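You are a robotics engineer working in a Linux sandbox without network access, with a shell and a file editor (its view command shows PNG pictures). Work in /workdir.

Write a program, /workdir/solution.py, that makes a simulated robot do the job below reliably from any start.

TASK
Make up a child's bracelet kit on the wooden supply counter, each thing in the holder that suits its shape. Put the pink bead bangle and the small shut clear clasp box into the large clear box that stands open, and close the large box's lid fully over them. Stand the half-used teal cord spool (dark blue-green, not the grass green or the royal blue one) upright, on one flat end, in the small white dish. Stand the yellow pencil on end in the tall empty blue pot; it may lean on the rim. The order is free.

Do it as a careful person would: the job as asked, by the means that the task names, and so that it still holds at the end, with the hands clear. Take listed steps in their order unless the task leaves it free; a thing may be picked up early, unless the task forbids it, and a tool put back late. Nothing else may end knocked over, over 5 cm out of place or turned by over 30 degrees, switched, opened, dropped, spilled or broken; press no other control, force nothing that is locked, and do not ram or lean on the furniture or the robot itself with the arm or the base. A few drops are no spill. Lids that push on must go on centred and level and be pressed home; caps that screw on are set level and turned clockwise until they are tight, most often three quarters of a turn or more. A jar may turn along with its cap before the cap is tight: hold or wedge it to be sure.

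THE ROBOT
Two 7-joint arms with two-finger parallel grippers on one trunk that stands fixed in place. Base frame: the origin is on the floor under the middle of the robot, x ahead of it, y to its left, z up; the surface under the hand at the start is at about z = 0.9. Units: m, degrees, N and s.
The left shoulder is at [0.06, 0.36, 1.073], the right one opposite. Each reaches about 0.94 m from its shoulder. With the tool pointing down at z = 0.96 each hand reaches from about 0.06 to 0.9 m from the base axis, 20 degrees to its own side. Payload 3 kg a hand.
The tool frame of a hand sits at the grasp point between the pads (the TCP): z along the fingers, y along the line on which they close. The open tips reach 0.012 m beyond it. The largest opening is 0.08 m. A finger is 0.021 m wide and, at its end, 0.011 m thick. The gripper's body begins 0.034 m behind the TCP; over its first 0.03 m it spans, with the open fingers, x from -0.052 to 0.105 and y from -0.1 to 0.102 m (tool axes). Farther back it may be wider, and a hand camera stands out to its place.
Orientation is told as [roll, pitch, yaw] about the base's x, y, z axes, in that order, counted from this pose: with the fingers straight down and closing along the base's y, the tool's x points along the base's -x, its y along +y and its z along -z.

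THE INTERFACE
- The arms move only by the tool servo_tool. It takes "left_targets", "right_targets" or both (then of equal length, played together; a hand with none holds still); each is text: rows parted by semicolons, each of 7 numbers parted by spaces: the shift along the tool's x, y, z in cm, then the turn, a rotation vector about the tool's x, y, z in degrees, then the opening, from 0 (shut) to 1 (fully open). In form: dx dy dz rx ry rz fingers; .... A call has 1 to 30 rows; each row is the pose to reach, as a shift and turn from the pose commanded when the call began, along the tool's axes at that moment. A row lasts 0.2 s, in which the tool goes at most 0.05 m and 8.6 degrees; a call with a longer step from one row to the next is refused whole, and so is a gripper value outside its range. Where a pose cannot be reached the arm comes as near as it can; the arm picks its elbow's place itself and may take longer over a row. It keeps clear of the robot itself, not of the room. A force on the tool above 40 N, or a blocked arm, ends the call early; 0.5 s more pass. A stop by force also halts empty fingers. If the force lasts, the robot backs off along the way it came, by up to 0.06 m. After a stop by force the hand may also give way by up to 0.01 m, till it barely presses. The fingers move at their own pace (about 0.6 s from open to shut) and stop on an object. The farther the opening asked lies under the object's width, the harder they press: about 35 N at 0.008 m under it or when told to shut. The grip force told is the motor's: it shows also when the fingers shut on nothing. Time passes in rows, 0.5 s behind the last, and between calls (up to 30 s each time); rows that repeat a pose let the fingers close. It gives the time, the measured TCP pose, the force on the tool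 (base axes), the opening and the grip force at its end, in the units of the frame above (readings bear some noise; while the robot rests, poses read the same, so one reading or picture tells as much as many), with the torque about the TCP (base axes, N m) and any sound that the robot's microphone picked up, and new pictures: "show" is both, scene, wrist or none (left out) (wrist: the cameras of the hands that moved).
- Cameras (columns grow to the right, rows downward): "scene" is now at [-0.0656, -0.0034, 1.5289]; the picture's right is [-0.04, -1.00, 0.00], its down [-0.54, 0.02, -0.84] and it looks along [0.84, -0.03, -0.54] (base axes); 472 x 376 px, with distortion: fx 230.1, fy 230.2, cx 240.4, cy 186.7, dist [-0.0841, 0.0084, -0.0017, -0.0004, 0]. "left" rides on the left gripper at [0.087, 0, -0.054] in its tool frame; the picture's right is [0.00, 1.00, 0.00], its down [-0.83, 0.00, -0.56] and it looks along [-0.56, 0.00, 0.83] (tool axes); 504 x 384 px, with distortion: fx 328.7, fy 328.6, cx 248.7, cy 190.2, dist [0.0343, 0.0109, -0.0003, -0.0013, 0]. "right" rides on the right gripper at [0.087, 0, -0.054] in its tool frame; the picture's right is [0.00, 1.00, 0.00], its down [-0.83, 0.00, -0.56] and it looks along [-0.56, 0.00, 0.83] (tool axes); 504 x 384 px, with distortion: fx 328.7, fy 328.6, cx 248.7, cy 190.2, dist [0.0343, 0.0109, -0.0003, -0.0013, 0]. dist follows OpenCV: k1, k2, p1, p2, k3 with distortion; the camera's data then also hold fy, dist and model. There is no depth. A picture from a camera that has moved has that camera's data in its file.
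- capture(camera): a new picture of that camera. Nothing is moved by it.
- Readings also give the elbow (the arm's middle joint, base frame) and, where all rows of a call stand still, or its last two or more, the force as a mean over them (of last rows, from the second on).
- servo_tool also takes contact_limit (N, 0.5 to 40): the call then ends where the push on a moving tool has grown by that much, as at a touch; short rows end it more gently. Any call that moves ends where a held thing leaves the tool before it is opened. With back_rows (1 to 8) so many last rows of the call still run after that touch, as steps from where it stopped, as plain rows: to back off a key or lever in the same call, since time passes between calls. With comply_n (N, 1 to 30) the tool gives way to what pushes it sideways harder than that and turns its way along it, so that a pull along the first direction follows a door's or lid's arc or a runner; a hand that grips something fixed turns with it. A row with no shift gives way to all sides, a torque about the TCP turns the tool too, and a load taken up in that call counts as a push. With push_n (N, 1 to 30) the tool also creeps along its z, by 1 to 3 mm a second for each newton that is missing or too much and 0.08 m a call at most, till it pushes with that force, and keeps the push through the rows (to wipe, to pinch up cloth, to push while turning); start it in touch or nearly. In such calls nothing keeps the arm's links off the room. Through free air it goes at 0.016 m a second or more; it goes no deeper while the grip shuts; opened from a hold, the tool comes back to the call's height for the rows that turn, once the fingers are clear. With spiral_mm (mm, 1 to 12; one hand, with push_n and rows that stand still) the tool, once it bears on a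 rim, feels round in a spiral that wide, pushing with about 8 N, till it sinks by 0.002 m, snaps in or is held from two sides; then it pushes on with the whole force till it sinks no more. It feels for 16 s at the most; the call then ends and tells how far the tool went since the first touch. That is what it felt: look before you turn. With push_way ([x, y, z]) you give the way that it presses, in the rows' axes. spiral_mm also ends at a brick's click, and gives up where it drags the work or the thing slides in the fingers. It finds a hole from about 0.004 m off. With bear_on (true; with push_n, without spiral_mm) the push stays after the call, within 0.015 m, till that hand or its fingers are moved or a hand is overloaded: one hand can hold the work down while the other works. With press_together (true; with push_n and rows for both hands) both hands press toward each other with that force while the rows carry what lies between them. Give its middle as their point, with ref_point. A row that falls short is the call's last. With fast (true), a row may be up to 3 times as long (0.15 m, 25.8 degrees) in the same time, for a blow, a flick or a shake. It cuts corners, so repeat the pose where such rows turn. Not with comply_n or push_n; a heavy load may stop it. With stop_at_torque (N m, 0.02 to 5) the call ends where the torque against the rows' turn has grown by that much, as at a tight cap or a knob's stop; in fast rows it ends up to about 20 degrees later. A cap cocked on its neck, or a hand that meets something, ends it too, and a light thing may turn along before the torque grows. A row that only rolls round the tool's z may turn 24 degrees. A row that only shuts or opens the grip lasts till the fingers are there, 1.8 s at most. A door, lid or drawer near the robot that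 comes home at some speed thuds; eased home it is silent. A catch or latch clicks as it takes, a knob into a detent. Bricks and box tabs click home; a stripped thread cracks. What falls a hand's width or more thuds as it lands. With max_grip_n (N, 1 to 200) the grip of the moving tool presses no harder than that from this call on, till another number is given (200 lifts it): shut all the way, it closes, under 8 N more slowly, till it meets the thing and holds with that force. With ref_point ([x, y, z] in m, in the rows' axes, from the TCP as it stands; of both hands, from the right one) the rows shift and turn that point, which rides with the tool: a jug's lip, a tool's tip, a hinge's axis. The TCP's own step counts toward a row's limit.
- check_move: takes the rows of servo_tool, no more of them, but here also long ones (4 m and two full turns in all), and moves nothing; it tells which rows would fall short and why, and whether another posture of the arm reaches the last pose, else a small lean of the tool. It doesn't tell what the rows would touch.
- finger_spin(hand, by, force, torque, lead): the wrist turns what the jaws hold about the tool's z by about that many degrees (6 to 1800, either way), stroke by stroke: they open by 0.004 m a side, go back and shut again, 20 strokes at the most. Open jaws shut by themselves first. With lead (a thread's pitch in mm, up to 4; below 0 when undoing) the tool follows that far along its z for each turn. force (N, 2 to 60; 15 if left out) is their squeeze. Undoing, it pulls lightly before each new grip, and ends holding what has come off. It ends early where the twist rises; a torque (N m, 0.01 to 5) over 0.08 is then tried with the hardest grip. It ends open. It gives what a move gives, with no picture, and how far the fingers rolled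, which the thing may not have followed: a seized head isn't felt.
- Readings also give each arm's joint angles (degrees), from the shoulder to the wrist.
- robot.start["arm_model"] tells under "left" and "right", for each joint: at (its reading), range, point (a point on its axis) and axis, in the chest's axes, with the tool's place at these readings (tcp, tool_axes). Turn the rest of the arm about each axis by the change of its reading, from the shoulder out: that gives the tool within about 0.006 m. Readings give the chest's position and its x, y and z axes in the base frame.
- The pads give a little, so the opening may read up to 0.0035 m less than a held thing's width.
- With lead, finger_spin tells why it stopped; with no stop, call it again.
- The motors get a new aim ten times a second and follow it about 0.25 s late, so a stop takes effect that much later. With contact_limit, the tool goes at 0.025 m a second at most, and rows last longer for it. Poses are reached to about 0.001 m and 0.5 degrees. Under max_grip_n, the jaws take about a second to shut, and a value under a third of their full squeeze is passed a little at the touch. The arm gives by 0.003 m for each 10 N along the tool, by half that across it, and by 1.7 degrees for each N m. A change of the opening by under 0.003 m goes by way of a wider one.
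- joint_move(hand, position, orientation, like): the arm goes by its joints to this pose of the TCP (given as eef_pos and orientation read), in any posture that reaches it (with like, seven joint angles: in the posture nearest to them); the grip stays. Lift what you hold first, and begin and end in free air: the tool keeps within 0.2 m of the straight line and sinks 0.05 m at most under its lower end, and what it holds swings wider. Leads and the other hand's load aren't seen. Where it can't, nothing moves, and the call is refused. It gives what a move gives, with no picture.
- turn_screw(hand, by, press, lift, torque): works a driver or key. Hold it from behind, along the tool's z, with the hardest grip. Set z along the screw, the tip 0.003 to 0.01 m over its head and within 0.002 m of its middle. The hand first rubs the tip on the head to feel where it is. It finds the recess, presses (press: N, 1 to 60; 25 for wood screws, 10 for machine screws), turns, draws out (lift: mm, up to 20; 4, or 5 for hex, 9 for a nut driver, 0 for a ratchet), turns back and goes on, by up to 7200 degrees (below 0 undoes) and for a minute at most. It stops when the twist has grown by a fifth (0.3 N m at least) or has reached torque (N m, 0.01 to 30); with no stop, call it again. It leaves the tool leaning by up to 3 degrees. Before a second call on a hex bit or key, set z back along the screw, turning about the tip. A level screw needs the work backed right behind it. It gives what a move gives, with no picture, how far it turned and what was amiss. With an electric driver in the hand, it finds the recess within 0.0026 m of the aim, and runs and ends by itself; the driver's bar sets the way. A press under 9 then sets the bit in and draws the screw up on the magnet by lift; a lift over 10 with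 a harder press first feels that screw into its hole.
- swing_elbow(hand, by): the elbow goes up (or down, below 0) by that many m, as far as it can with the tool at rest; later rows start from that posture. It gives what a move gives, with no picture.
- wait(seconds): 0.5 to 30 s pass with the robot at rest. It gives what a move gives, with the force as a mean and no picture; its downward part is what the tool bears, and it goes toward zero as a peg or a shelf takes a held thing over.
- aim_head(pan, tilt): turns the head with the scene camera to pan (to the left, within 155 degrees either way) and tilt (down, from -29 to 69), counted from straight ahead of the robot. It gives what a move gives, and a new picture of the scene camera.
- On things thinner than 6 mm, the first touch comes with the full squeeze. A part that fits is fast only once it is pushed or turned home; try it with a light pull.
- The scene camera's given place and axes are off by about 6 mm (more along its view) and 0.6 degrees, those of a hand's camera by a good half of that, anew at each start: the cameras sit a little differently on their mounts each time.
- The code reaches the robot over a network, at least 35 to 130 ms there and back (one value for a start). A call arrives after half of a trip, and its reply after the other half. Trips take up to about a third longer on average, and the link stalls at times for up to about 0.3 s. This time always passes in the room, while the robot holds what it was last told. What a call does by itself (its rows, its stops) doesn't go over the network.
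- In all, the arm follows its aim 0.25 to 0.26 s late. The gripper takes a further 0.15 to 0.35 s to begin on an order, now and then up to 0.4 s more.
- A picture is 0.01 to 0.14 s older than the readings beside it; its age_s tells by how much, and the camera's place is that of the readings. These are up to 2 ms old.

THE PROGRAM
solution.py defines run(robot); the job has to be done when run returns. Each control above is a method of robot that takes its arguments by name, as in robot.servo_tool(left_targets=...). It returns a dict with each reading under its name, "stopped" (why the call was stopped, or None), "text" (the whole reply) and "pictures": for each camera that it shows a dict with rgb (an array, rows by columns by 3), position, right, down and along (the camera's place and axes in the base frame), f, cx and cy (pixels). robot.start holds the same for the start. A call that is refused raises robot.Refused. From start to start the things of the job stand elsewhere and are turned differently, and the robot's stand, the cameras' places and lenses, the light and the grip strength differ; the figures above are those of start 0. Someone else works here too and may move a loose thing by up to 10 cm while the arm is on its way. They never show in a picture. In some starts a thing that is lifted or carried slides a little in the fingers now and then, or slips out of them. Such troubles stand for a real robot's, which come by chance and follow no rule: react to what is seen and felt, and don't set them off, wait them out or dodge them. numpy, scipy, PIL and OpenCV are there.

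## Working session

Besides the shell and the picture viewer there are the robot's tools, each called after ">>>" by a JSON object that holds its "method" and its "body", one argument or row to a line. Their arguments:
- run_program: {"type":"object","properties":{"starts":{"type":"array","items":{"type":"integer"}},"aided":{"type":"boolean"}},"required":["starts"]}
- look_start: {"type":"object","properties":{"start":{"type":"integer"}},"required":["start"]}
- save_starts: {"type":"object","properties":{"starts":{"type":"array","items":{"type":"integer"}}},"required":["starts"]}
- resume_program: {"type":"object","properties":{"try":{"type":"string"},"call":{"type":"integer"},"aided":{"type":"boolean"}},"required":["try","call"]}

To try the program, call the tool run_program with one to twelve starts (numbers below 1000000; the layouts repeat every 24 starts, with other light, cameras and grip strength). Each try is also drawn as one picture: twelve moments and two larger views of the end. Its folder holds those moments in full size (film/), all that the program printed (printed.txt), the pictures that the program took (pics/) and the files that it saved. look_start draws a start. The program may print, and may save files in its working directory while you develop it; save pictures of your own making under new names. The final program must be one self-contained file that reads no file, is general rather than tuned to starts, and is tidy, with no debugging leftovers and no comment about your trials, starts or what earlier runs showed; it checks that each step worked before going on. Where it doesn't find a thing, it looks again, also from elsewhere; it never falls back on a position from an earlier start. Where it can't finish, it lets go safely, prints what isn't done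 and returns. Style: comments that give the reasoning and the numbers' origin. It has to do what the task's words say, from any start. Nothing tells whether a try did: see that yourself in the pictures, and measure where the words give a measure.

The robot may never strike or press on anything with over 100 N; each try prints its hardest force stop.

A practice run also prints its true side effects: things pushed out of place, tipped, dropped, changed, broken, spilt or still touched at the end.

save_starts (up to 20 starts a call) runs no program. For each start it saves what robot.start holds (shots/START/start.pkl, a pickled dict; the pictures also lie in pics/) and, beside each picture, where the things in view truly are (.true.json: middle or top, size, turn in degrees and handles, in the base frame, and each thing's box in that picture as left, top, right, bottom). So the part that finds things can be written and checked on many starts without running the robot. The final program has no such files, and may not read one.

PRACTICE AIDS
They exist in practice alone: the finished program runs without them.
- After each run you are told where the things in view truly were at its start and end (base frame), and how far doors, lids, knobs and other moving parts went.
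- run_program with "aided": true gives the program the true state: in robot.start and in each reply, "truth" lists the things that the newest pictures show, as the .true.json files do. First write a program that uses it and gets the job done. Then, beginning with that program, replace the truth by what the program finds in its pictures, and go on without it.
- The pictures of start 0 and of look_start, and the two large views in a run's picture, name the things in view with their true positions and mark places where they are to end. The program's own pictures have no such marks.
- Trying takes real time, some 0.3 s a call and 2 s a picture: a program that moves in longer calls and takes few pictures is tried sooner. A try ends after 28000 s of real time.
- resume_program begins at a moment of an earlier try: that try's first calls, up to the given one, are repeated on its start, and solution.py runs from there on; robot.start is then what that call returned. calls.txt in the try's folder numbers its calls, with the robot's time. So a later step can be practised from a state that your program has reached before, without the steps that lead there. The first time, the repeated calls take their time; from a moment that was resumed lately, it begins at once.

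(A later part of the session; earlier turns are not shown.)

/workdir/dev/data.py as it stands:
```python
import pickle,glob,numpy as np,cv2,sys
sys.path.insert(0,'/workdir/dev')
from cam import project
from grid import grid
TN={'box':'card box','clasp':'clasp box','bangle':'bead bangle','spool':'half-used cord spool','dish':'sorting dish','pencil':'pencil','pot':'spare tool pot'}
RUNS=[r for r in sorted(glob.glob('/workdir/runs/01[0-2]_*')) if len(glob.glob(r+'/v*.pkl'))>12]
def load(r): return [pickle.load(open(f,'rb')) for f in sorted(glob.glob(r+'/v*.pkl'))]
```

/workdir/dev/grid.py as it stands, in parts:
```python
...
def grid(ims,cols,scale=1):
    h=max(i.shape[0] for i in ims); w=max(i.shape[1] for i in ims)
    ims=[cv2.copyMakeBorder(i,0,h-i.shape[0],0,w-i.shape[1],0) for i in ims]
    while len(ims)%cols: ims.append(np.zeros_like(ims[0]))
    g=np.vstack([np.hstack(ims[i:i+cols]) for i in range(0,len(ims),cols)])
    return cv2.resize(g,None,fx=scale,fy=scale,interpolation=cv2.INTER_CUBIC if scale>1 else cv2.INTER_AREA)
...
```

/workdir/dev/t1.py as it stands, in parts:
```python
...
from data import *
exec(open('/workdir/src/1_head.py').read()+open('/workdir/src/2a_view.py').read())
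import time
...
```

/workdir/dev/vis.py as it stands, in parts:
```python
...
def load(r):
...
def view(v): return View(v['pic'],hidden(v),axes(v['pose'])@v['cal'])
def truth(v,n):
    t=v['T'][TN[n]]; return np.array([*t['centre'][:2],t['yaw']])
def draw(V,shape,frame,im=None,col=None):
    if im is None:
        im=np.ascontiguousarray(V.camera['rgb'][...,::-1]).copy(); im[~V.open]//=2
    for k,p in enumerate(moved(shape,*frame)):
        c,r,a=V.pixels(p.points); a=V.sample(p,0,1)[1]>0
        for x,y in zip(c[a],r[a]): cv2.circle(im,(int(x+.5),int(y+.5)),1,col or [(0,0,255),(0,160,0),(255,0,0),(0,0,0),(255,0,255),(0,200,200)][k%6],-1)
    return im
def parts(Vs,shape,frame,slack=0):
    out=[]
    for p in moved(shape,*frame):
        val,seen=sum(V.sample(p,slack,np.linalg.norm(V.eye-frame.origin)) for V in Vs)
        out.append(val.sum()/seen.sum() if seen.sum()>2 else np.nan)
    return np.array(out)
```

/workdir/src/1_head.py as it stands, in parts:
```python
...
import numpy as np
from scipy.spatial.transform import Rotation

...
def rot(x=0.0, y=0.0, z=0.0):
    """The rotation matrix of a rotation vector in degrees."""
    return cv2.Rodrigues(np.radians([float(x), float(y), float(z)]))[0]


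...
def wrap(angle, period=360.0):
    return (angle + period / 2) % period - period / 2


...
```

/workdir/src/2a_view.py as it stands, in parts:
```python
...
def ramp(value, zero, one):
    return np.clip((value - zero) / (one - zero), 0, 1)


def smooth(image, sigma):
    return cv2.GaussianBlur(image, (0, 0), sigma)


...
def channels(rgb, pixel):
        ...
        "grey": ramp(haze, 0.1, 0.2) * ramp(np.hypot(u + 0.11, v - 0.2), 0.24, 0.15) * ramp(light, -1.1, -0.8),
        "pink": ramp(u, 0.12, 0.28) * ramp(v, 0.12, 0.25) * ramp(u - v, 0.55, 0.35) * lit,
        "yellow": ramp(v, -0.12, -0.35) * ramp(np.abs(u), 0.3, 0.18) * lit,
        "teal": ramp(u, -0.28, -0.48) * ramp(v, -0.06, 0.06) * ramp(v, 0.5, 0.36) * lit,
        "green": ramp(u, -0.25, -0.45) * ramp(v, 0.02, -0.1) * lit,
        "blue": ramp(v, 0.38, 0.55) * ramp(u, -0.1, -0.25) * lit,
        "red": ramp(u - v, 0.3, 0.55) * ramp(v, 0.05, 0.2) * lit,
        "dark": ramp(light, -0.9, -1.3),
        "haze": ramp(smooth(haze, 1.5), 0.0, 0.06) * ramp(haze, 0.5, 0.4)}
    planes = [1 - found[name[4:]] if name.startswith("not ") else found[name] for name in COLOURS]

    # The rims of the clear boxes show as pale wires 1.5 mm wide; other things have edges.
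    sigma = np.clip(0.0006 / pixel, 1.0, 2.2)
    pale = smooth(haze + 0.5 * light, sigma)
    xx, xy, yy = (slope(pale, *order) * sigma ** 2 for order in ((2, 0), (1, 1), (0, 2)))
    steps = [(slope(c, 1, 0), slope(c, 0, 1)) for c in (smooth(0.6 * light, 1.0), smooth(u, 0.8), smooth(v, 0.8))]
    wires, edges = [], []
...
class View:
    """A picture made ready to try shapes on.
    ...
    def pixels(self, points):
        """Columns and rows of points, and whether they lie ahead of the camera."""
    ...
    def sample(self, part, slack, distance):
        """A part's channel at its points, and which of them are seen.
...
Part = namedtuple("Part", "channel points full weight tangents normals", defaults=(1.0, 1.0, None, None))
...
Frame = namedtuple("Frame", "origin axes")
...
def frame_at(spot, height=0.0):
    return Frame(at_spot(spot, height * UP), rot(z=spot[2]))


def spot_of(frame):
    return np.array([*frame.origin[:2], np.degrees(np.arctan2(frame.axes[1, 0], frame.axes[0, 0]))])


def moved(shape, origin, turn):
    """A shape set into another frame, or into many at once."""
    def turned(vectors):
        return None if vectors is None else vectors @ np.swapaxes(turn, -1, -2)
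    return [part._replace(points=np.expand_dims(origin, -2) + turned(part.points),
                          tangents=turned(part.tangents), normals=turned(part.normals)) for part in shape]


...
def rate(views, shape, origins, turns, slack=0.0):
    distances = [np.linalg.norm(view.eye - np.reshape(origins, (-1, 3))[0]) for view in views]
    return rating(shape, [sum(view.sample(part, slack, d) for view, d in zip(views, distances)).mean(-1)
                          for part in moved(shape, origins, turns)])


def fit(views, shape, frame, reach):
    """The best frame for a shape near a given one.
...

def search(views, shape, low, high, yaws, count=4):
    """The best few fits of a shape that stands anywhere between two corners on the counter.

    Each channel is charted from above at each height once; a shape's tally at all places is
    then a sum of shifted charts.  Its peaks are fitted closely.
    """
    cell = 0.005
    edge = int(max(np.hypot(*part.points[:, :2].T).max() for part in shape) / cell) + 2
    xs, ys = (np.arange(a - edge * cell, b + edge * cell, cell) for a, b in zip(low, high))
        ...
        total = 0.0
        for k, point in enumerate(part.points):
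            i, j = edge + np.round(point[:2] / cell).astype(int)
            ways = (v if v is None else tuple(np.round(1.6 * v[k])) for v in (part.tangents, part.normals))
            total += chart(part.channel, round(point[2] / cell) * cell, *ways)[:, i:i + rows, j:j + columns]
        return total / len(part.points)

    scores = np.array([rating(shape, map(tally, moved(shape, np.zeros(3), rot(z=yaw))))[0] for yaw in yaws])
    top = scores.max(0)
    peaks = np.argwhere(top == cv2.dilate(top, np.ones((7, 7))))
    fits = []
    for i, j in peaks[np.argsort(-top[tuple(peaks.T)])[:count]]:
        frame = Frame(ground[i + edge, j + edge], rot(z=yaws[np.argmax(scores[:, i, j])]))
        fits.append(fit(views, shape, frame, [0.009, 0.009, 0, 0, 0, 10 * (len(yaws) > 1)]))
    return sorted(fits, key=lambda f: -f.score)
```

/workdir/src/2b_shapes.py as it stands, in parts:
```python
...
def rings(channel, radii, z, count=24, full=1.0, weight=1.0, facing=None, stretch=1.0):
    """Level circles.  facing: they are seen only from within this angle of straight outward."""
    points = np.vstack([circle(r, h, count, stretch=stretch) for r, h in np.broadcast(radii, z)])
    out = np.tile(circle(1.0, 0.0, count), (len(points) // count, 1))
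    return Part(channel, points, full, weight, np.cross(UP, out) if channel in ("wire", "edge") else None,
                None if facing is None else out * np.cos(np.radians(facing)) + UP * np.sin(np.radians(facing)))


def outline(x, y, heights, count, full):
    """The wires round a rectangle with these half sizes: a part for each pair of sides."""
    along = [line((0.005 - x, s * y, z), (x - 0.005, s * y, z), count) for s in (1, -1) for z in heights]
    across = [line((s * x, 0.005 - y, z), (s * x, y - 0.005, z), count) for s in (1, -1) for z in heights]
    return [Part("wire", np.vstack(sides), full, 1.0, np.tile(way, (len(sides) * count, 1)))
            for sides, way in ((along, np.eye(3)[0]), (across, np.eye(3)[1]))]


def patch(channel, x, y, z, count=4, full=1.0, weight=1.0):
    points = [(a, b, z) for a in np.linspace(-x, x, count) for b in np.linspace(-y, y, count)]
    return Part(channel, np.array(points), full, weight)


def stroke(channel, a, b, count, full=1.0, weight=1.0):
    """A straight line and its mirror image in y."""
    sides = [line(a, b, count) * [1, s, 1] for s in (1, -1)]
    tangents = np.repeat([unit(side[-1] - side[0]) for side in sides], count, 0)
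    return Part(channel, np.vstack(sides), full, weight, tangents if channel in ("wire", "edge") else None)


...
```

View /workdir/dev/m0.png

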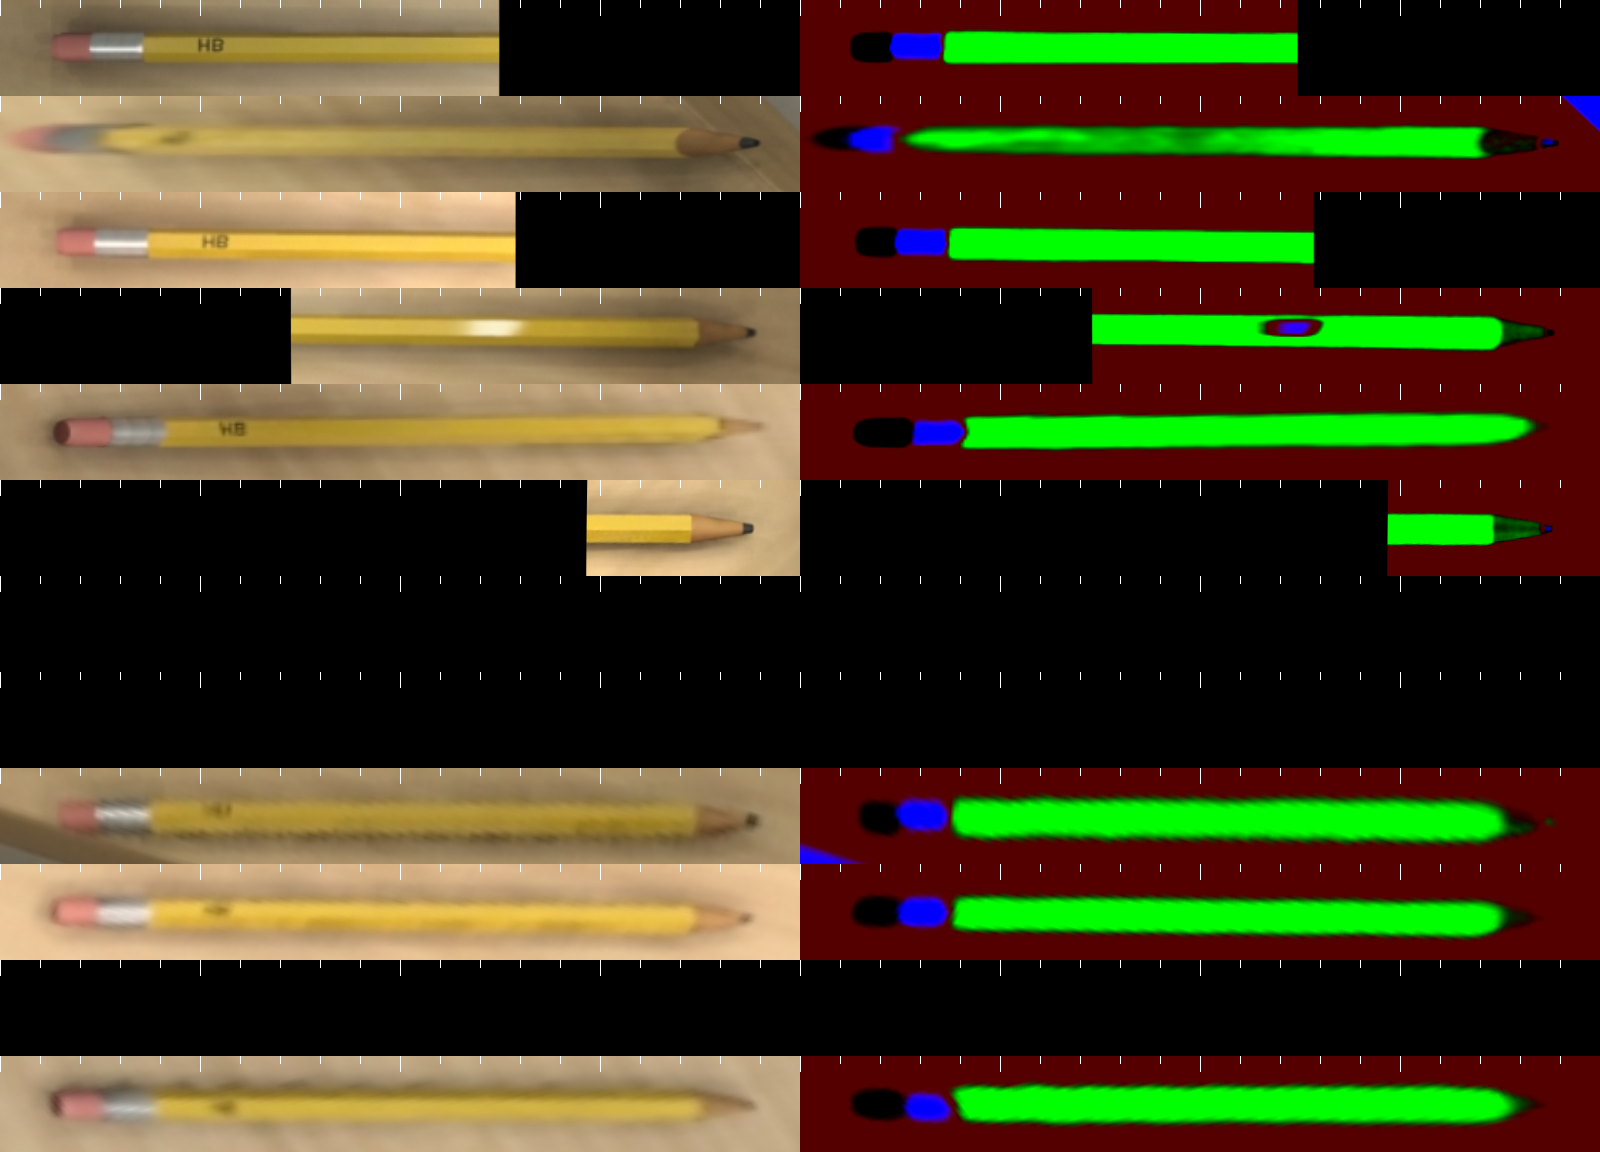

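View /workdir/dev/m1.png

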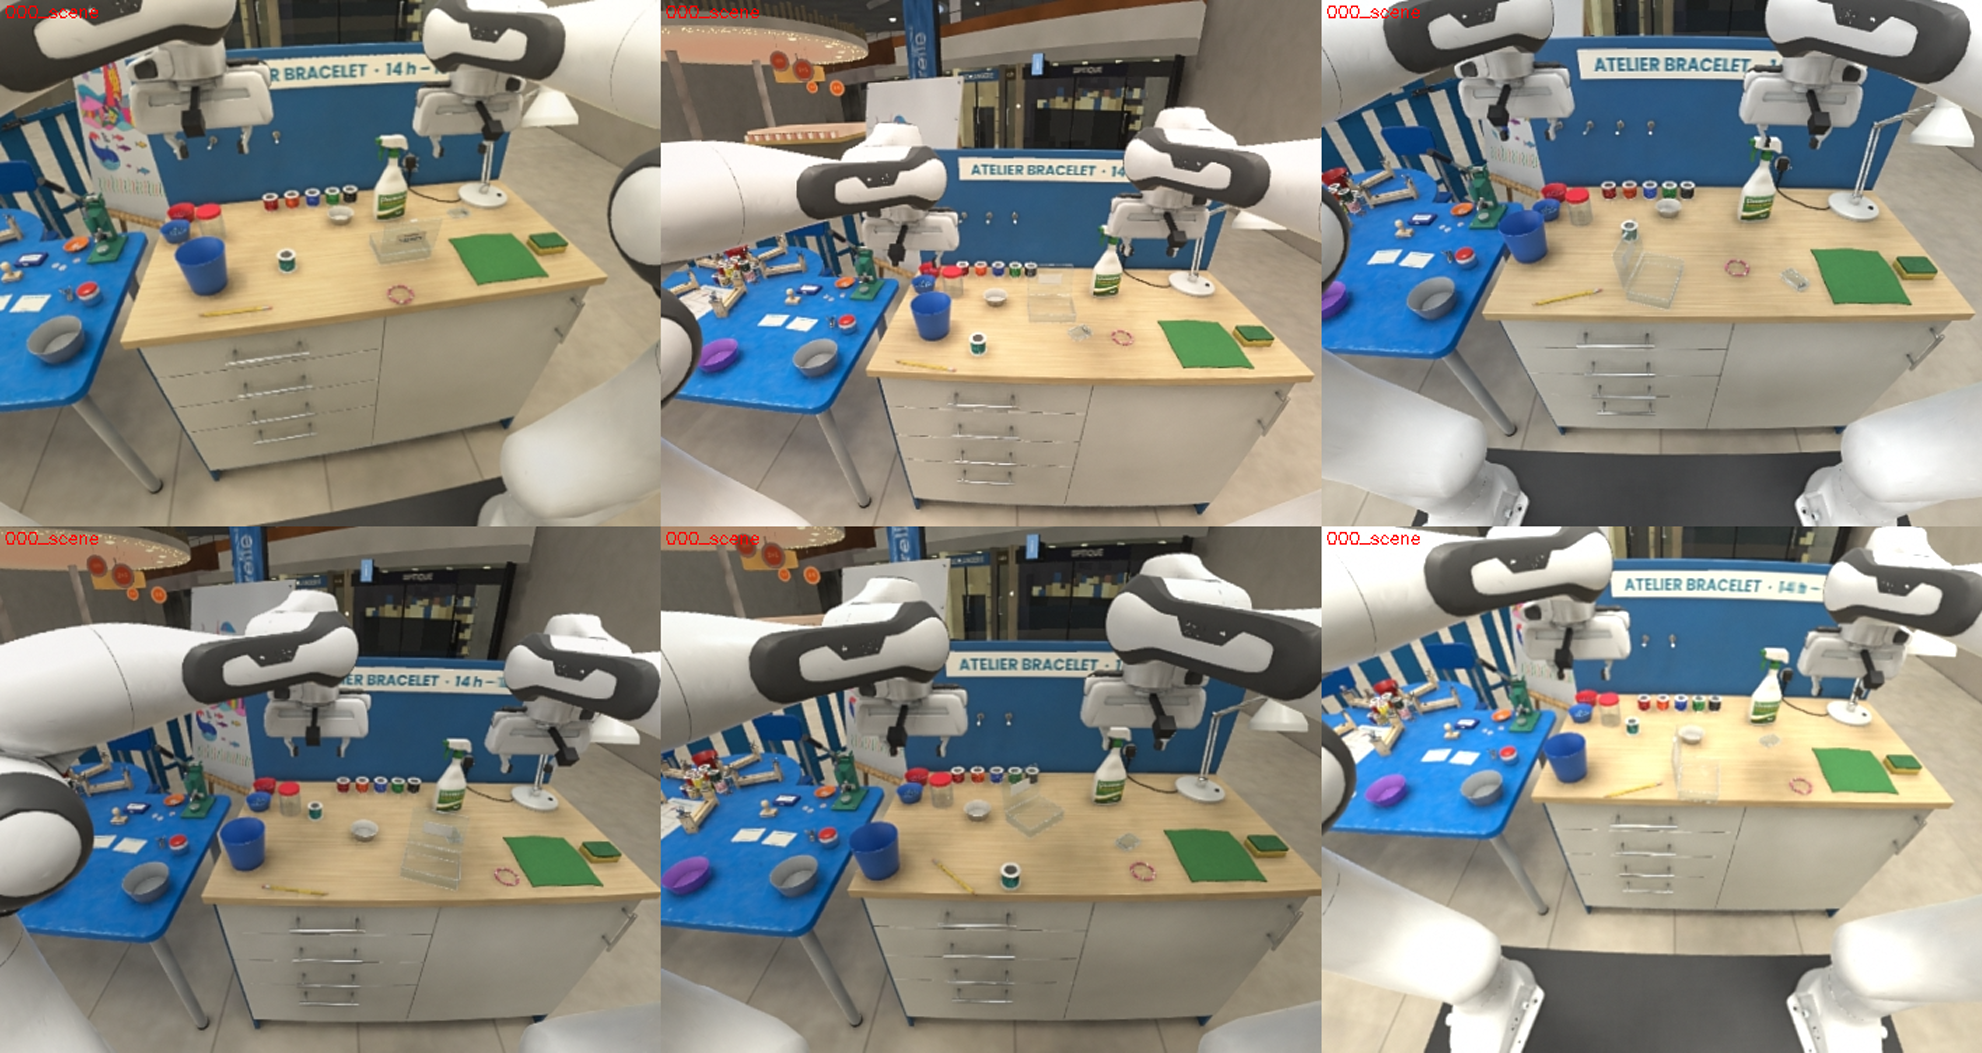

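```bash
cd /workdir; cat >> src/2b_shapes.py <<'E'

BOX_WIRES = outline(0.074, 0.054, [0.0013], 14, 0.6) + outline(0.074, 0.054, [0.0353], 14, 0.6)

# Each thing in its own frame, which lies on its support under its middle.  The sizes were
# fitted to close pictures.
SHAPES = {
    "box": BOX_WIRES + [patch("wood", 0.06, 0.04, 0.0, full=0.5), patch("haze", 0.06, 0.04, 0.01, full=0.8)],
    "clasp": outline(0.0333, 0.0213, [0.0013, 0.0093, 0.0131], 7, 0.6)
             + [patch("haze", 0.026, 0.015, 0.012, weight=0.5), rings("wood", 0.05, 0.0, full=0.7, weight=0.5)],
    "bangle": [rings("pink", RING_R, 0.004, 40, 0.7, 2), rings("not pink", [0.021, 0.037], 0.004),
               rings("wood", 0.01, 0.0, 8, 0.7, 0.5)],
    # Only its cord tells the teal spool from the others; that shows under the flange from aside.
    "spool": [rings("teal", 0.02, [0.012, 0.02], 16, 0.8, 2, -28), rings("grey", 0.02, SPOOL_H, 16),
              rings("edge", 0.0242, SPOOL_H, full=0.7), rings("edge", 0.0154, SPOOL_H, 16, 0.7, 0.5),
              rings("edge", 0.0235, 0.002, full=0.6, weight=0.5, facing=-20)],
    "dish": [rings("edge", 0.0413, 0.0336, 36, 0.7, 2), rings("grey", [0.012, 0.028, 0.038], 0.0336, 16),
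             rings("wood", 0.047, 0.0336, full=0.7), rings("wood", 0.042, 0.0, 16, 0.9, 0.5, -20)],
    "pencil": [stroke("yellow", (-0.058, 0.001, 0.005), (0.07, 0.001, 0.005), 16, 0.9, 2),
               stroke("edge", (-0.058, 0.0038, 0.004), (0.07, 0.0038, 0.004), 12, 0.7),
               stroke("not yellow", (-0.058, 0.009, 0.004), (0.07, 0.009, 0.004), 8),
               stroke("grey", (-0.074, 0.001, 0.005), (-0.065, 0.001, 0.005), 4, 0.8, 0.5),
               stroke("yellow", (-0.06, 0.001, 0.005), (-0.052, 0.001, 0.005), 4, 0.9, 0.25),
               stroke("yellow", (0.064, 0.001, 0.005), (0.072, 0.001, 0.005), 4, 0.9, 0.25),
               stroke("not yellow", (0.078, 0.001, 0.004), (0.09, 0.001, 0.004), 4, 0.8, 0.25)],
    "pot": [rings("blue", [0.025, 0.053, 0.047, 0.041], [POT_H, POT_H, 0.06, 0.01], 16, weight=2),
            rings("edge", 0.058, POT_H, 36, 0.8), rings("edge", 0.0455, 0.0, 24, 0.8, facing=-15),
            rings("wood", 0.055, 0.0, full=0.8, facing=-20)],
    "jar": [rings("red", [0.012, 0.028], 0.1, 12, weight=2), rings("edge", 0.034, 0.1, full=0.7),
            rings("not red", 0.044, 0.1, full=0.7), rings("not red", 0.02, 0.02, 12, 0.8)],
    "bottle": [rings("green", 0.028, [0.025, 0.045, 0.065], full=0.5, facing=-25, stretch=1.6),
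               rings("grey", [0.026, 0.018, 0.008], [0.11, 0.14, 0.17], 12, stretch=1.6),
               rings("edge", 0.029, 0.0, full=0.6, facing=-15, stretch=1.6),
               rings("wood", 0.038, 0.0, full=0.7, facing=-15, stretch=1.5)],
    "lamp": [rings("grey", [0.025, 0.05, 0.066], 0.015, 16, 0.9, 2), rings("edge", 0.075, 0.008, 36, 0.5),
             rings("wood", 0.09, 0.0, full=0.7)],
}
# The turns at which a thing is looked for; which side of the box has the lid is told later.
YAWS = {"box": range(0, 180, 6), "clasp": range(0, 180, 12), "pencil": range(0, 360, 6), "bottle": range(0, 180, 20)}
E
cat > dev/t8.py <<'E'
from vis import *
OFF={0:(0,0),1:(.05,0),2:(0,-.05),3:(.05,0),4:(0,0),5:(.05,.05),6:(.05,0),7:(0,0),8:(.05,0),9:(.1,0),10:(.05,0),11:(.1,0),12:(0,0),13:(.05,0),14:(.05,0),15:(.1,0),16:(.1,0),17:(0,.05),18:(.05,.05),19:(.05,-.05),20:(0,.05),21:(.05,0),22:(0,0),23:(.05,-.05)}
names=sys.argv[2].split(',') if len(sys.argv)>2 else list(SHAPES)
for r in eval('RUNS'+sys.argv[1]):
    L=load(r); s=int(r.split('start')[-1])%24; Vs=[view(v) for v in L[:7]]; v=L[6]; off=np.array(OFF[s])
    H=View(pickle.load(open(f'/workdir/shots/{s}/start.pkl','rb'))['pictures']['scene'])
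    o=r[-11:]
    for n in names:
        t=time.time(); W=Vs if n in TN else Vs+[H]
        F=search(W,SHAPES[n],(.38,-.85),(1.08,.48),YAWS.get(n,[0]))
        T=truth(v,n) if n in TN else np.array([*(off+dict(jar=(.8,.21),bottle=(.82,-.34),lamp=(.87,-.71))[n]),10*(n=='bottle')])
        d=[np.hypot(*(spot_of(f.frame)-T)[:2]) for f in F]
        false=max([f.score for f,e in zip(F,d) if e>.03]+[0])
        dy=wrap(spot_of(F[0].frame)[2]-T[2],360 if n=='pencil' else 180) if n in YAWS else 0
        o+=' |%s%s %.0f%s %.2f/%.2f'%('!!' if d[0]>.015 or abs(dy)>15 else '',n[:3],1000*d[0],'°%.0f'%dy if n in YAWS else '',F[0].score,false)
        if len(sys.argv)>2: o+=' %s %s t%.1f'%(parts(W,SHAPES[n],F[0].frame,.002).round(2),(1000*(spot_of(F[0].frame)-T)[:2]).round(),time.time()-t)
    print(o,flush=True)
E
cd dev; export OMP_NUM_THREADS=1 OPENBLAS_NUM_THREADS=1; time (python3 t8.py "[:9]" > a.txt & python3 t8.py "[9:]" > b.txt; wait); cat a.txt b.txt
```

```text
/010_start0 |box 2°0 0.99/0.44 |cla 2°-0 1.06/0.54 |ban 3 0.99/0.51 |spo 1 0.99/0.44 |dis 2 0.94/0.53 |pen 1°0 0.97/0.63 |pot 1 0.93/0.57 |jar 6 0.95/0.78 |!!bot 464°45 0.92/0.92 |!!lam 24 0.91/0.60
/010_start3 |box 4°-0 0.80/0.50 |cla 4°1 0.92/0.54 |ban 5 0.98/0.52 |spo 3 0.92/0.39 |dis 1 0.97/0.55 |pen 3°0 0.91/0.69 |pot 2 0.92/0.57 |jar 1 0.93/0.80 |!!bot 458°60 0.94/0.94 |!!lam 21 0.90/0.63
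011_start25 |box 4°-0 0.80/0.58 |cla 2°1 0.88/0.56 |ban 1 0.96/0.50 |spo 1 0.99/0.39 |dis 5 0.91/0.56 |pen 1°-1 0.97/0.68 |pot 1 0.94/0.48 |jar 5 0.96/0.84 |!!bot 466°45 0.87/0.87 |!!lam 23 0.86/0.63
011_start26 |box 1°0 0.95/0.57 |cla 1°1 0.95/0.59 |ban 0 0.95/0.47 |spo 1 1.00/0.48 |dis 3 0.92/0.56 |pen 1°1 0.97/0.61 |pot 1 0.93/0.53 |jar 5 0.90/0.74 |!!bot 471°54 0.88/0.88 |lam 9 0.91/0.56
011_start28 |box 1°-0 0.83/0.40 |cla 2°-0 0.90/0.62 |ban 2 0.99/0.52 |spo 3 0.95/0.37 |dis 4 0.92/0.54 |pen 1°-1 0.90/0.65 |pot 2 0.89/0.58 |jar 11 0.92/0.81 |!!bot 20°52 0.85/0.69 |!!lam 17 0.87/0.61
011_start29 |box 2°-1 0.76/0.41 |cla 2°-1 0.82/0.54 |ban 2 0.96/0.52 |spo 1 0.96/0.37 |dis 3 0.87/0.55 |pen 1°-1 0.90/0.73 |pot 2 0.94/0.48 |jar 6 0.88/0.77 |!!bot 14°21 0.92/0.91 |!!lam 29 0.78/0.65
011_start31 |box 0°-0 1.01/0.47 |cla 2°-0 0.87/0.56 |ban 1 0.97/0.51 |spo 2 1.00/0.34 |dis 3 0.99/0.53 |pen 1°-0 0.97/0.70 |pot 3 0.92/0.58 |jar 4 0.94/0.80 |!!bot 467°43 0.96/0.96 |!!lam 22 0.89/0.54
011_start32 |box 1°0 0.96/0.49 |cla 3°-0 0.83/0.62 |ban 3 0.92/0.44 |spo 1 0.95/0.45 |dis 3 0.97/0.56 |pen 2°0 0.97/0.68 |pot 1 0.95/0.47 |jar 2 0.92/0.80 |!!bot 460°59 0.96/0.96 |!!lam 34 0.85/0.85
012_start25 |box 5°1 0.79/0.57 |cla 1°0 0.88/0.57 |ban 1 0.96/0.52 |spo 2 1.00/0.40 |dis 5 0.91/0.55 |pen 1°-1 0.97/0.61 |pot 0 0.94/0.47 |jar 4 0.96/0.85 |!!bot 466°45 0.87/0.87 |!!lam 23 0.86/0.62
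012_start30 |box 0°-0 0.86/0.49 |cla 2°0 1.00/0.69 |ban 1 0.91/0.42 |spo 0 1.01/0.42 |dis 2 0.98/0.53 |!!pen 13°-178 0.90/0.68 |pot 0 0.95/0.46 |!!jar 47 0.90/0.90 |!!bot 437°64 0.93/0.93 |!!lam 75 0.93/0.93
012_start33 |box 3°-0 0.91/0.51 |cla 5°0 0.75/0.54 |ban 2 0.97/0.50 |spo 1 1.01/0.39 |dis 1 0.97/0.54 |pen 2°-0 0.98/0.67 |pot 2 0.96/0.54 |jar 5 0.89/0.74 |!!bot 21°24 0.81/0.58 |!!lam 26 0.81/0.53
012_start34 |box 5°-0 0.93/0.45 |cla 4°-0 0.90/0.58 |ban 4 0.97/0.53 |spo 1 0.93/0.40 |dis 3 0.86/0.54 |pen 1°0 0.98/0.66 |pot 1 0.93/0.55 |jar 6 0.88/0.71 |!!bot 473°44 0.93/0.93 |lam 15 0.93/0.58
012_start35 |box 4°-1 0.74/0.52 |cla 4°-1 0.81/0.58 |ban 4 0.93/0.52 |spo 1 1.00/0.43 |dis 5 0.90/0.55 |pen 1°-0 0.98/0.68 |pot 1 0.95/0.55 |jar 5 0.93/0.84 |!!bot 470°43 0.92/0.92 |!!lam 28 0.86/0.57
012_start36 |box 3°-0 0.88/0.52 |cla 0°-0 0.95/0.58 |ban 2 0.98/0.51 |spo 1 0.93/0.34 |dis 4 0.92/0.55 |pen 2°0 0.93/0.63 |pot 1 0.95/0.57 |jar 4 0.91/0.71 |!!bot 469°42 0.96/0.96 |!!lam 16 0.88/0.62
012_start37 |box 4°-0 0.83/0.47 |cla 2°-0 0.98/0.54 |ban 2 0.97/0.50 |spo 1 0.93/0.37 |dis 1 0.91/0.54 |pen 1°1 0.97/0.69 |pot 1 0.94/0.48 |jar 6 0.91/0.80 |!!bot 465°59 0.94/0.94 |!!lam 22 0.91/0.62
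012_start38 |box 3°0 0.83/0.45 |cla 2°-1 0.96/0.67 |ban 3 0.96/0.48 |spo 2 0.98/0.35 |dis 2 0.92/0.56 |pen 2°0 0.96/0.66 |pot 2 0.94/0.45 |jar 4 0.91/0.84 |!!bot 467°44 0.99/0.99 |!!lam 23 0.86/0.55
012_start39 |box 0°-0 0.97/0.48 |!!cla 320°-46 0.59/0.59 |ban 0 0.97/0.60 |spo 1 0.99/0.58 |dis 3 0.97/0.56 |pen 1°0 0.98/0.67 |pot 1 0.95/0.51 |!!jar 72 0.97/0.97 |!!bot 527°56 0.87/0.87 |!!lam 63 0.88/0.88
012_start40 |box 4°0 0.81/0.45 |!!cla 405°67 0.59/0.59 |ban 2 0.95/0.53 |spo 6 0.93/0.42 |dis 9 0.81/0.58 |pen 1°1 0.88/0.67 |pot 2 0.92/0.55 |jar 11 0.93/0.84 |!!bot 466°50 0.87/0.87 |!!lam 29 0.89/0.61
real	2m38.691s
user	5m6.362s
sys	0m2.701s
```

```bash
cd /workdir/dev; cat > t9.py <<'E'
from vis import *
ims=[]
for r,n in (('012_start39','clasp'),('012_start40','clasp'),('012_start30','pencil')):
    L=load('/workdir/runs/'+r); Vs=[view(v) for v in L[:7]]; T=truth(L[6],n); f=frame_at(T)
    F=fit(Vs,SHAPES[n],f,[.009,.009,0,0,0,10]); print(r,T,F.score,F.share,parts(Vs,SHAPES[n],F.frame,.002),[round(float(rate([V],SHAPES[n],*f)[1]),2) for V in Vs],[truth(v,n) for v in L[:9] if TN[n] in v['T']][-3:])
    o=sorted(Vs,key=lambda V:-rate([V],SHAPES[n],*f)[1])[:3]
    for V in o:
        c,rr,_=V.pixels(f.origin); im=draw(V,SHAPES[n][:1],F.frame); ims.append(cv2.resize(cv2.getRectSubPix(im,(160,120),(float(c),float(rr))),None,fx=3,fy=3,interpolation=cv2.INTER_CUBIC))
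for r in ('012_start37','011_start32'):
  L=load('/workdir/runs/'+r); V=view(L[1]); b=L[6]['T']['spray bottle']; print(b); im=V.camera['rgb'][...,::-1].copy()
  for z in (0,.04,.08,.12,.16,.2): draw(V,[rings('grey',.028,z,24,facing=-25,stretch=1.6)],frame_at([*b['centre'][:2],10]),im)
  ims.append(cv2.resize(im[200:,150:390],None,fx=2,fy=2))
  if r[-1]=='7':
    draw(V,SHAPES['lamp'],frame_at([b['centre'][0]+.05,b['centre'][1]-.37,0]),im); ims.append(cv2.resize(im[200:,:240],None,fx=2,fy=2))
cv2.imwrite('g.png',grid(ims,3,1))
E
python3 t9.py
```

```text
012_start39 [ 0.802 -0.537 29.   ] 0.7526948 1.0 [0.42  0.395 1.    0.981] [1.0, 1.0, 0.22, 0.96, 0.0, 0.0, 0.0] [array([ 0.802, -0.537, 29.   ]), array([ 0.802, -0.537, 29.   ]), array([ 0.802, -0.537, 29.   ])]
012_start40 [  0.796  -0.346 119.   ] 0.6817882 1.0 [0.335 0.341 1.    0.989] [1.0, 1.0, 1.0, 1.0, 0.0, 0.0, 0.97] [array([  0.796,  -0.346, 119.   ]), array([  0.796,  -0.346, 119.   ]), array([  0.796,  -0.346, 119.   ])]
012_start30 [  0.572   0.141 134.   ] 0.97175866 1.0 [1.    0.931 1.    0.879 0.97  0.987 0.993] [0.0, 0.0, 0.52, 0.93, 1.0, 0.98, 1.0] [array([  0.572,   0.141, 134.   ]), array([  0.572,   0.141, 134.   ]), array([  0.572,   0.141, 134.   ])]
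{'name': 'spray bottle', 'centre': [0.87, -0.34, 1.035], 'size': [0.111, 0.058, 0.27], 'yaw': -80.0, 'tilt': 0, 'foot_top_z': [0.9, 1.17]}
{'name': 'spray bottle', 'centre': [0.87, -0.34, 1.035], 'size': [0.111, 0.058, 0.27], 'yaw': -80.0, 'tilt': 0, 'foot_top_z': [0.9, 1.17]}
```

View /workdir/dev/g.png

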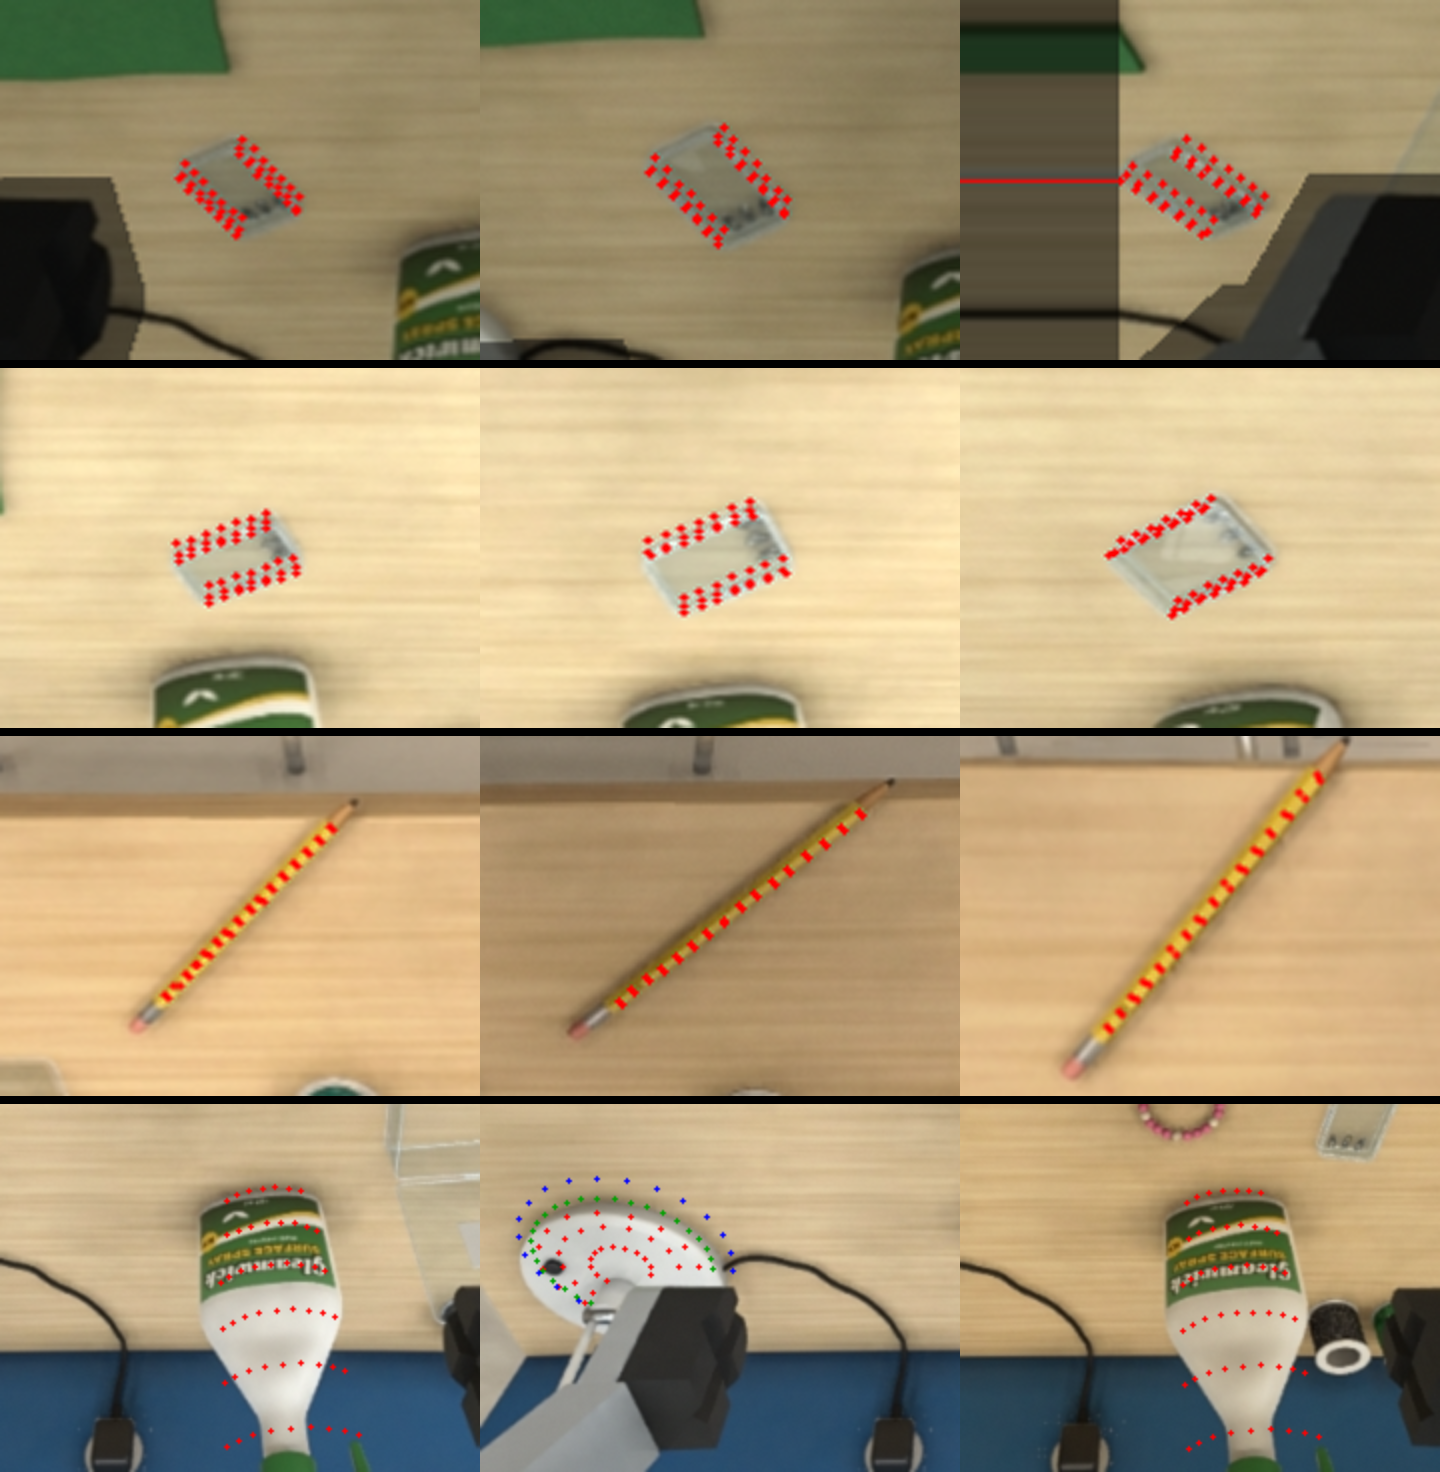

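```bash
cd /workdir/dev; cat > t10.py <<'E'
from vis import *
for r in RUNS:
    L=load(r); o={k:[] for k in('clasp','out','box','boxout')}
    for v in L[:7]:
        p=v['pic']; red,light,blue=np.log(p['rgb'].astype(np.float32)+8).transpose(2,0,1); u,w=smooth(red-light,.7),smooth(blue-light,.7)
        m=(0.02<u)&(u<0.35)&(-0.5<w)&(w<-0.17)&(light>4.2); h=smooth(w-u-np.median(w[m])+np.median(u[m]),1.5); V=view(v)
        for k,n,P in(('clasp','clasp',patch('haze',.026,.015,.012)),('out','clasp',rings('haze',.05,0)),('box','box',patch('haze',.06,.04,.01)),('boxout','box',stroke('haze',(.1,0,0),(.1,.05,0),8))):
            q=moved([P],*frame_at(truth(L[6],n)))[0]; c,rr,_=V.pixels(q.points); s=V.sample(q,0,1)[1]>0
            o[k]+=list(h[rr[s].astype(int),c[s].astype(int)])
    print(r[-11:],*[f'{k} {np.percentile(x,[10,50,90]).round(3)}' for k,x in o.items()])
E
python3 t10.py; python3 t8.py "[::3]" lamp,jar
```

```text
/010_start0 clasp [0.166 0.24  0.284] out [-0.016  0.001  0.018] box [0.046 0.063 0.157] boxout [-0.013  0.003  0.017]
/010_start3 clasp [0.147 0.226 0.281] out [-0.022 -0.004  0.014] box [0.037 0.062 0.141] boxout [-0.027 -0.     0.105]
011_start25 clasp [0.149 0.215 0.281] out [-0.02  -0.     0.022] box [0.075 0.12  0.208] boxout [-0.026 -0.015  0.136]
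011_start26 clasp [0.163 0.218 0.275] out [-0.015  0.001  0.02 ] box [0.057 0.089 0.188] boxout [-0.009  0.016  0.08 ]
011_start28 clasp [0.153 0.196 0.262] out [-0.015  0.001  0.03 ] box [0.037 0.092 0.172] boxout [-0.015  0.001  0.026]
011_start29 clasp [0.162 0.215 0.272] out [-0.01   0.007  0.023] box [0.032 0.073 0.136] boxout [-0.025 -0.008  0.086]
011_start31 clasp [0.146 0.193 0.237] out [-0.017  0.001  0.017] box [0.038 0.06  0.126] boxout [-0.008  0.011  0.077]
011_start32 clasp [0.134 0.174 0.25 ] out [-0.022  0.001  0.129] box [0.047 0.092 0.166] boxout [0.039 0.057 0.128]
012_start25 clasp [0.15  0.211 0.279] out [-0.018 -0.001  0.02 ] box [0.073 0.118 0.207] boxout [-0.027 -0.015  0.132]
012_start30 clasp [0.171 0.217 0.282] out [-0.031 -0.008  0.021] box [0.037 0.078 0.161] boxout [-0.009  0.007  0.03 ]
012_start33 clasp [0.162 0.228 0.301] out [-0.01   0.005  0.213] box [0.069 0.123 0.265] boxout [-0.009  0.013  0.08 ]
012_start34 clasp [0.158 0.226 0.284] out [-0.013  0.002  0.068] box [0.064 0.108 0.208] boxout [0.003 0.075 0.126]
012_start35 clasp [0.157 0.204 0.274] out [-0.02  -0.001  0.039] box [0.035 0.092 0.147] boxout [-0.022 -0.009  0.007]
012_start36 clasp [0.135 0.181 0.27 ] out [-0.02  -0.002  0.016] box [0.042 0.102 0.16 ] boxout [0.052 0.078 0.114]
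012_start37 clasp [0.148 0.201 0.246] out [-0.017 -0.003  0.013] box [0.036 0.07  0.138] boxout [-0.019 -0.005  0.072]
012_start38 clasp [0.179 0.216 0.284] out [-0.023 -0.004  0.017] box [0.045 0.083 0.245] boxout [-0.014  0.001  0.017]
012_start39 clasp [0.143 0.208 0.288] out [-0.029 -0.002  0.079] box [0.052 0.07  0.151] boxout [-0.022 -0.01   0.006]
012_start40 clasp [0.136 0.194 0.26 ] out [-0.014  0.003  0.07 ] box [0.053 0.073 0.185] boxout [0.012 0.067 0.115]
/010_start0 |!!lam 24 0.91/0.60 [1.   0.47 0.74] [18. 15.] t1.1 |jar 6 0.95/0.78 [0.99 0.86 0.74 1.  ] [-6. -0.] t0.6
011_start26 |lam 9 0.91/0.56 [0.99 0.49 0.7 ] [7. 6.] t1.2 |jar 5 0.90/0.74 [0.95 0.72 0.65 1.  ] [-5.  0.] t0.6
011_start31 |!!lam 22 0.89/0.54 [0.99 0.43 0.74] [20.  9.] t1.1 |jar 4 0.94/0.80 [0.96 0.82 0.78 1.  ] [-3. -3.] t0.6
012_start30 |!!lam 75 0.93/0.93 [1.   0.53 0.73] [75. 11.] t1.2 |!!jar 47 0.90/0.90 [0.94 0.74 0.61 1.  ] [47. -1.] t1.0
012_start35 |!!lam 28 0.86/0.57 [1.   0.38 0.66] [28. -4.] t1.2 |jar 5 0.93/0.84 [0.98 0.83 0.67 1.  ] [-5. -1.] t0.6
012_start38 |!!lam 23 0.86/0.55 [0.98 0.4  0.72] [23. -1.] t1.3 |jar 4 0.91/0.84 [0.96 0.77 0.65 1.  ] [ 1. -4.] t0.7
```

```bash
cd /workdir; python3 - <<'E'
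s=open('src/2a_view.py').read()
s=s.replace('ramp(smooth(haze, 1.5), 0.0, 0.06)','ramp(smooth(haze, 1.5), 0.015, 0.05)')
s=s.replace('''    top = scores.max(0)
    peaks = np.argwhere(top == cv2.dilate(top, np.ones((7, 7))))
    fits = []
    for i, j in peaks[np.argsort(-top[tuple(peaks.T)])[:count]]:
        frame = Frame(ground[i + edge, j + edge], rot(z=yaws[np.argmax(scores[:, i, j])]))
        fits.append(fit(views, shape, frame, [0.009, 0.009, 0, 0, 0, 10 * (len(yaws) > 1)]))
    return sorted(fits, key=lambda f: -f.score)
''','''    tops = maximum_filter(scores, (len(yaws) // 2 + 1, 7, 7), mode=("wrap", "nearest", "nearest"))
    peaks = np.argwhere((scores == tops) & (scores > 0.75 * scores.max()))
    fits = [fit(views, shape, Frame(ground[i + edge, j + edge], rot(z=yaws[k])),
                [0.009, 0.009, 0, 0, 0, 12 * (len(yaws) > 1)])
            for k, i, j in peaks[np.argsort(-scores[tuple(peaks.T)])[:count]]]
    return sorted(fits, key=lambda f: -f.score)
''').replace("yaws, count=4","yaws, count=6")
open('src/2a_view.py','w').write(s)
s=open('src/1_head.py').read()
s=s.replace("from scipy.spatial","from scipy.ndimage import maximum_filter\nfrom scipy.spatial")
open('src/1_head.py','w').write(s)
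s=open('src/2b_shapes.py').read()
s=s.replace('''def outline(x, y, heights, count, full):
    """The wires round a rectangle with these half sizes: a part for each pair of sides."""''','''def outline(channel, x, y, heights, count, full=1.0, weight=1.0):
    """Rectangles with these half sizes: a part for each pair of sides."""''')
s=s.replace('''[Part("wire", np.vstack(sides), full, 1.0, np.tile(way, (len(sides) * count, 1)))''','''[Part(channel, np.vstack(sides), full, weight, np.tile(way, (len(sides) * count, 1)) if channel == "wire" else None)''')
s=s.replace('outline(0.074','outline("wire", 0.074')
s=s.replace('''outline(0.0333, 0.0213, [0.0013, 0.0093, 0.0131], 7, 0.6)
             + [patch("haze", 0.026, 0.015, 0.012, weight=0.5), rings("wood", 0.05, 0.0, full=0.7, weight=0.5)],''','''outline("wire", 0.0333, 0.0213, [0.0013, 0.0093, 0.0131], 7, 0.55)
             + outline("grey", 0.032, 0.02, [0.007], 5, 0.9, 0.4) + outline("wood", 0.045, 0.033, [0.007], 5, 0.8, 0.4)
             + [patch("grey", 0.024, 0.012, 0.012, full=0.7, weight=0.5)],''')
s=s.replace('''               rings("wood", 0.038, 0.0, full=0.7, facing=-15, stretch=1.5)],''','''               stroke("not green", (0, 0.062, 0.03), (0, 0.062, 0.09), 5), rings("green", 0.01, 0.21, 6, 0.5, 0.5),
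               rings("wood", 0.038, 0.0, full=0.8, weight=2, facing=0, stretch=1.5)],''')
s=s.replace('rings("edge", 0.075, 0.008, 36, 0.5)','rings("edge", LR, LZ, 36, 0.5)').replace("BOX_WIRES =","import os; LR,LZ=eval(os.environ.get('L','.075,.008'))\nBOX_WIRES =",1)
open('src/2b_shapes.py','w').write(s)
E
cd dev; sed -i 's/6:(.05,0)/6:(.1,0)/; s/15:(.1,0)/15:(.05,.05)/' t8.py; export OMP_NUM_THREADS=1 OPENBLAS_NUM_THREADS=1; (for l in .07,.008 .08,.008 .075,.016 .08,.016 .085,.012 .075,.022; do echo $l; L=$l python3 t8.py "[::6]" lamp; done > a.txt & python3 t8.py "" clasp,bottle > b.txt; wait); cat a.txt b.txt
```

```text
.07,.008
/010_start0 |!!lam 23 0.90/0.62 [1.   0.44 0.75] [16. 17.] t1.4
011_start31 |!!lam 17 0.87/0.63 [0.99 0.39 0.69] [ 12. -11.] t1.3
012_start35 |!!lam 21 0.81/0.59 [1.   0.3  0.69] [21.  3.] t1.2
.08,.008
/010_start0 |!!lam 35 0.91/0.91 [1.   0.45 0.74] [29. 19.] t1.2
011_start31 |!!lam 24 0.92/0.63 [0.99 0.54 0.76] [24. -4.] t1.2
012_start35 |!!lam 17 0.89/0.56 [0.96 0.47 0.66] [16. -4.] t1.2
.075,.016
/010_start0 |!!lam 21 0.92/0.61 [1.   0.5  0.74] [16. 14.] t1.2
011_start31 |lam 12 0.91/0.61 [0.99 0.46 0.74] [12. -3.] t1.4
012_start35 |!!lam 21 0.87/0.58 [1.   0.44 0.69] [21.  2.] t1.3
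.08,.016
/010_start0 |!!lam 29 0.91/0.61 [1.   0.48 0.75] [19. 22.] t1.2
011_start31 |!!lam 16 0.96/0.63 [0.99 0.65 0.76] [15.  5.] t1.4
012_start35 |!!lam 21 0.91/0.56 [1.   0.55 0.69] [21.  3.] t1.4
.085,.012
/010_start0 |!!lam 26 0.92/0.62 [0.96 0.54 0.72] [26.  0.] t1.4
011_start31 |!!lam 21 0.97/0.64 [1.   0.78 0.74] [21.  2.] t1.3
012_start35 |!!lam 22 0.91/0.55 [1.   0.53 0.69] [21.  4.] t1.4
.075,.022
/010_start0 |!!lam 21 0.91/0.62 [0.98 0.47 0.76] [ 6. 21.] t1.3
011_start31 |!!lam 21 0.93/0.61 [1.   0.5  0.75] [ 8. 19.] t1.4
012_start35 |!!lam 20 0.89/0.57 [0.98 0.5  0.7 ] [14. 14.] t1.3Traceback (most recent call last):
  File "/workdir/dev/t8.py", line 10, in <module>
    F=search(W,SHAPES[n],(.38,-.85),(1.08,.48),YAWS.get(n,[0]))
  File "<string>", line 352, in search
  File "<string>", line 285, in rating
  File "<string>", line 349, in tally
  File "<string>", line 342, in chart
  File "<string>", line 342, in <genexpr>
  File "<string>", line 242, in sample
KeyError: 'not green'
```

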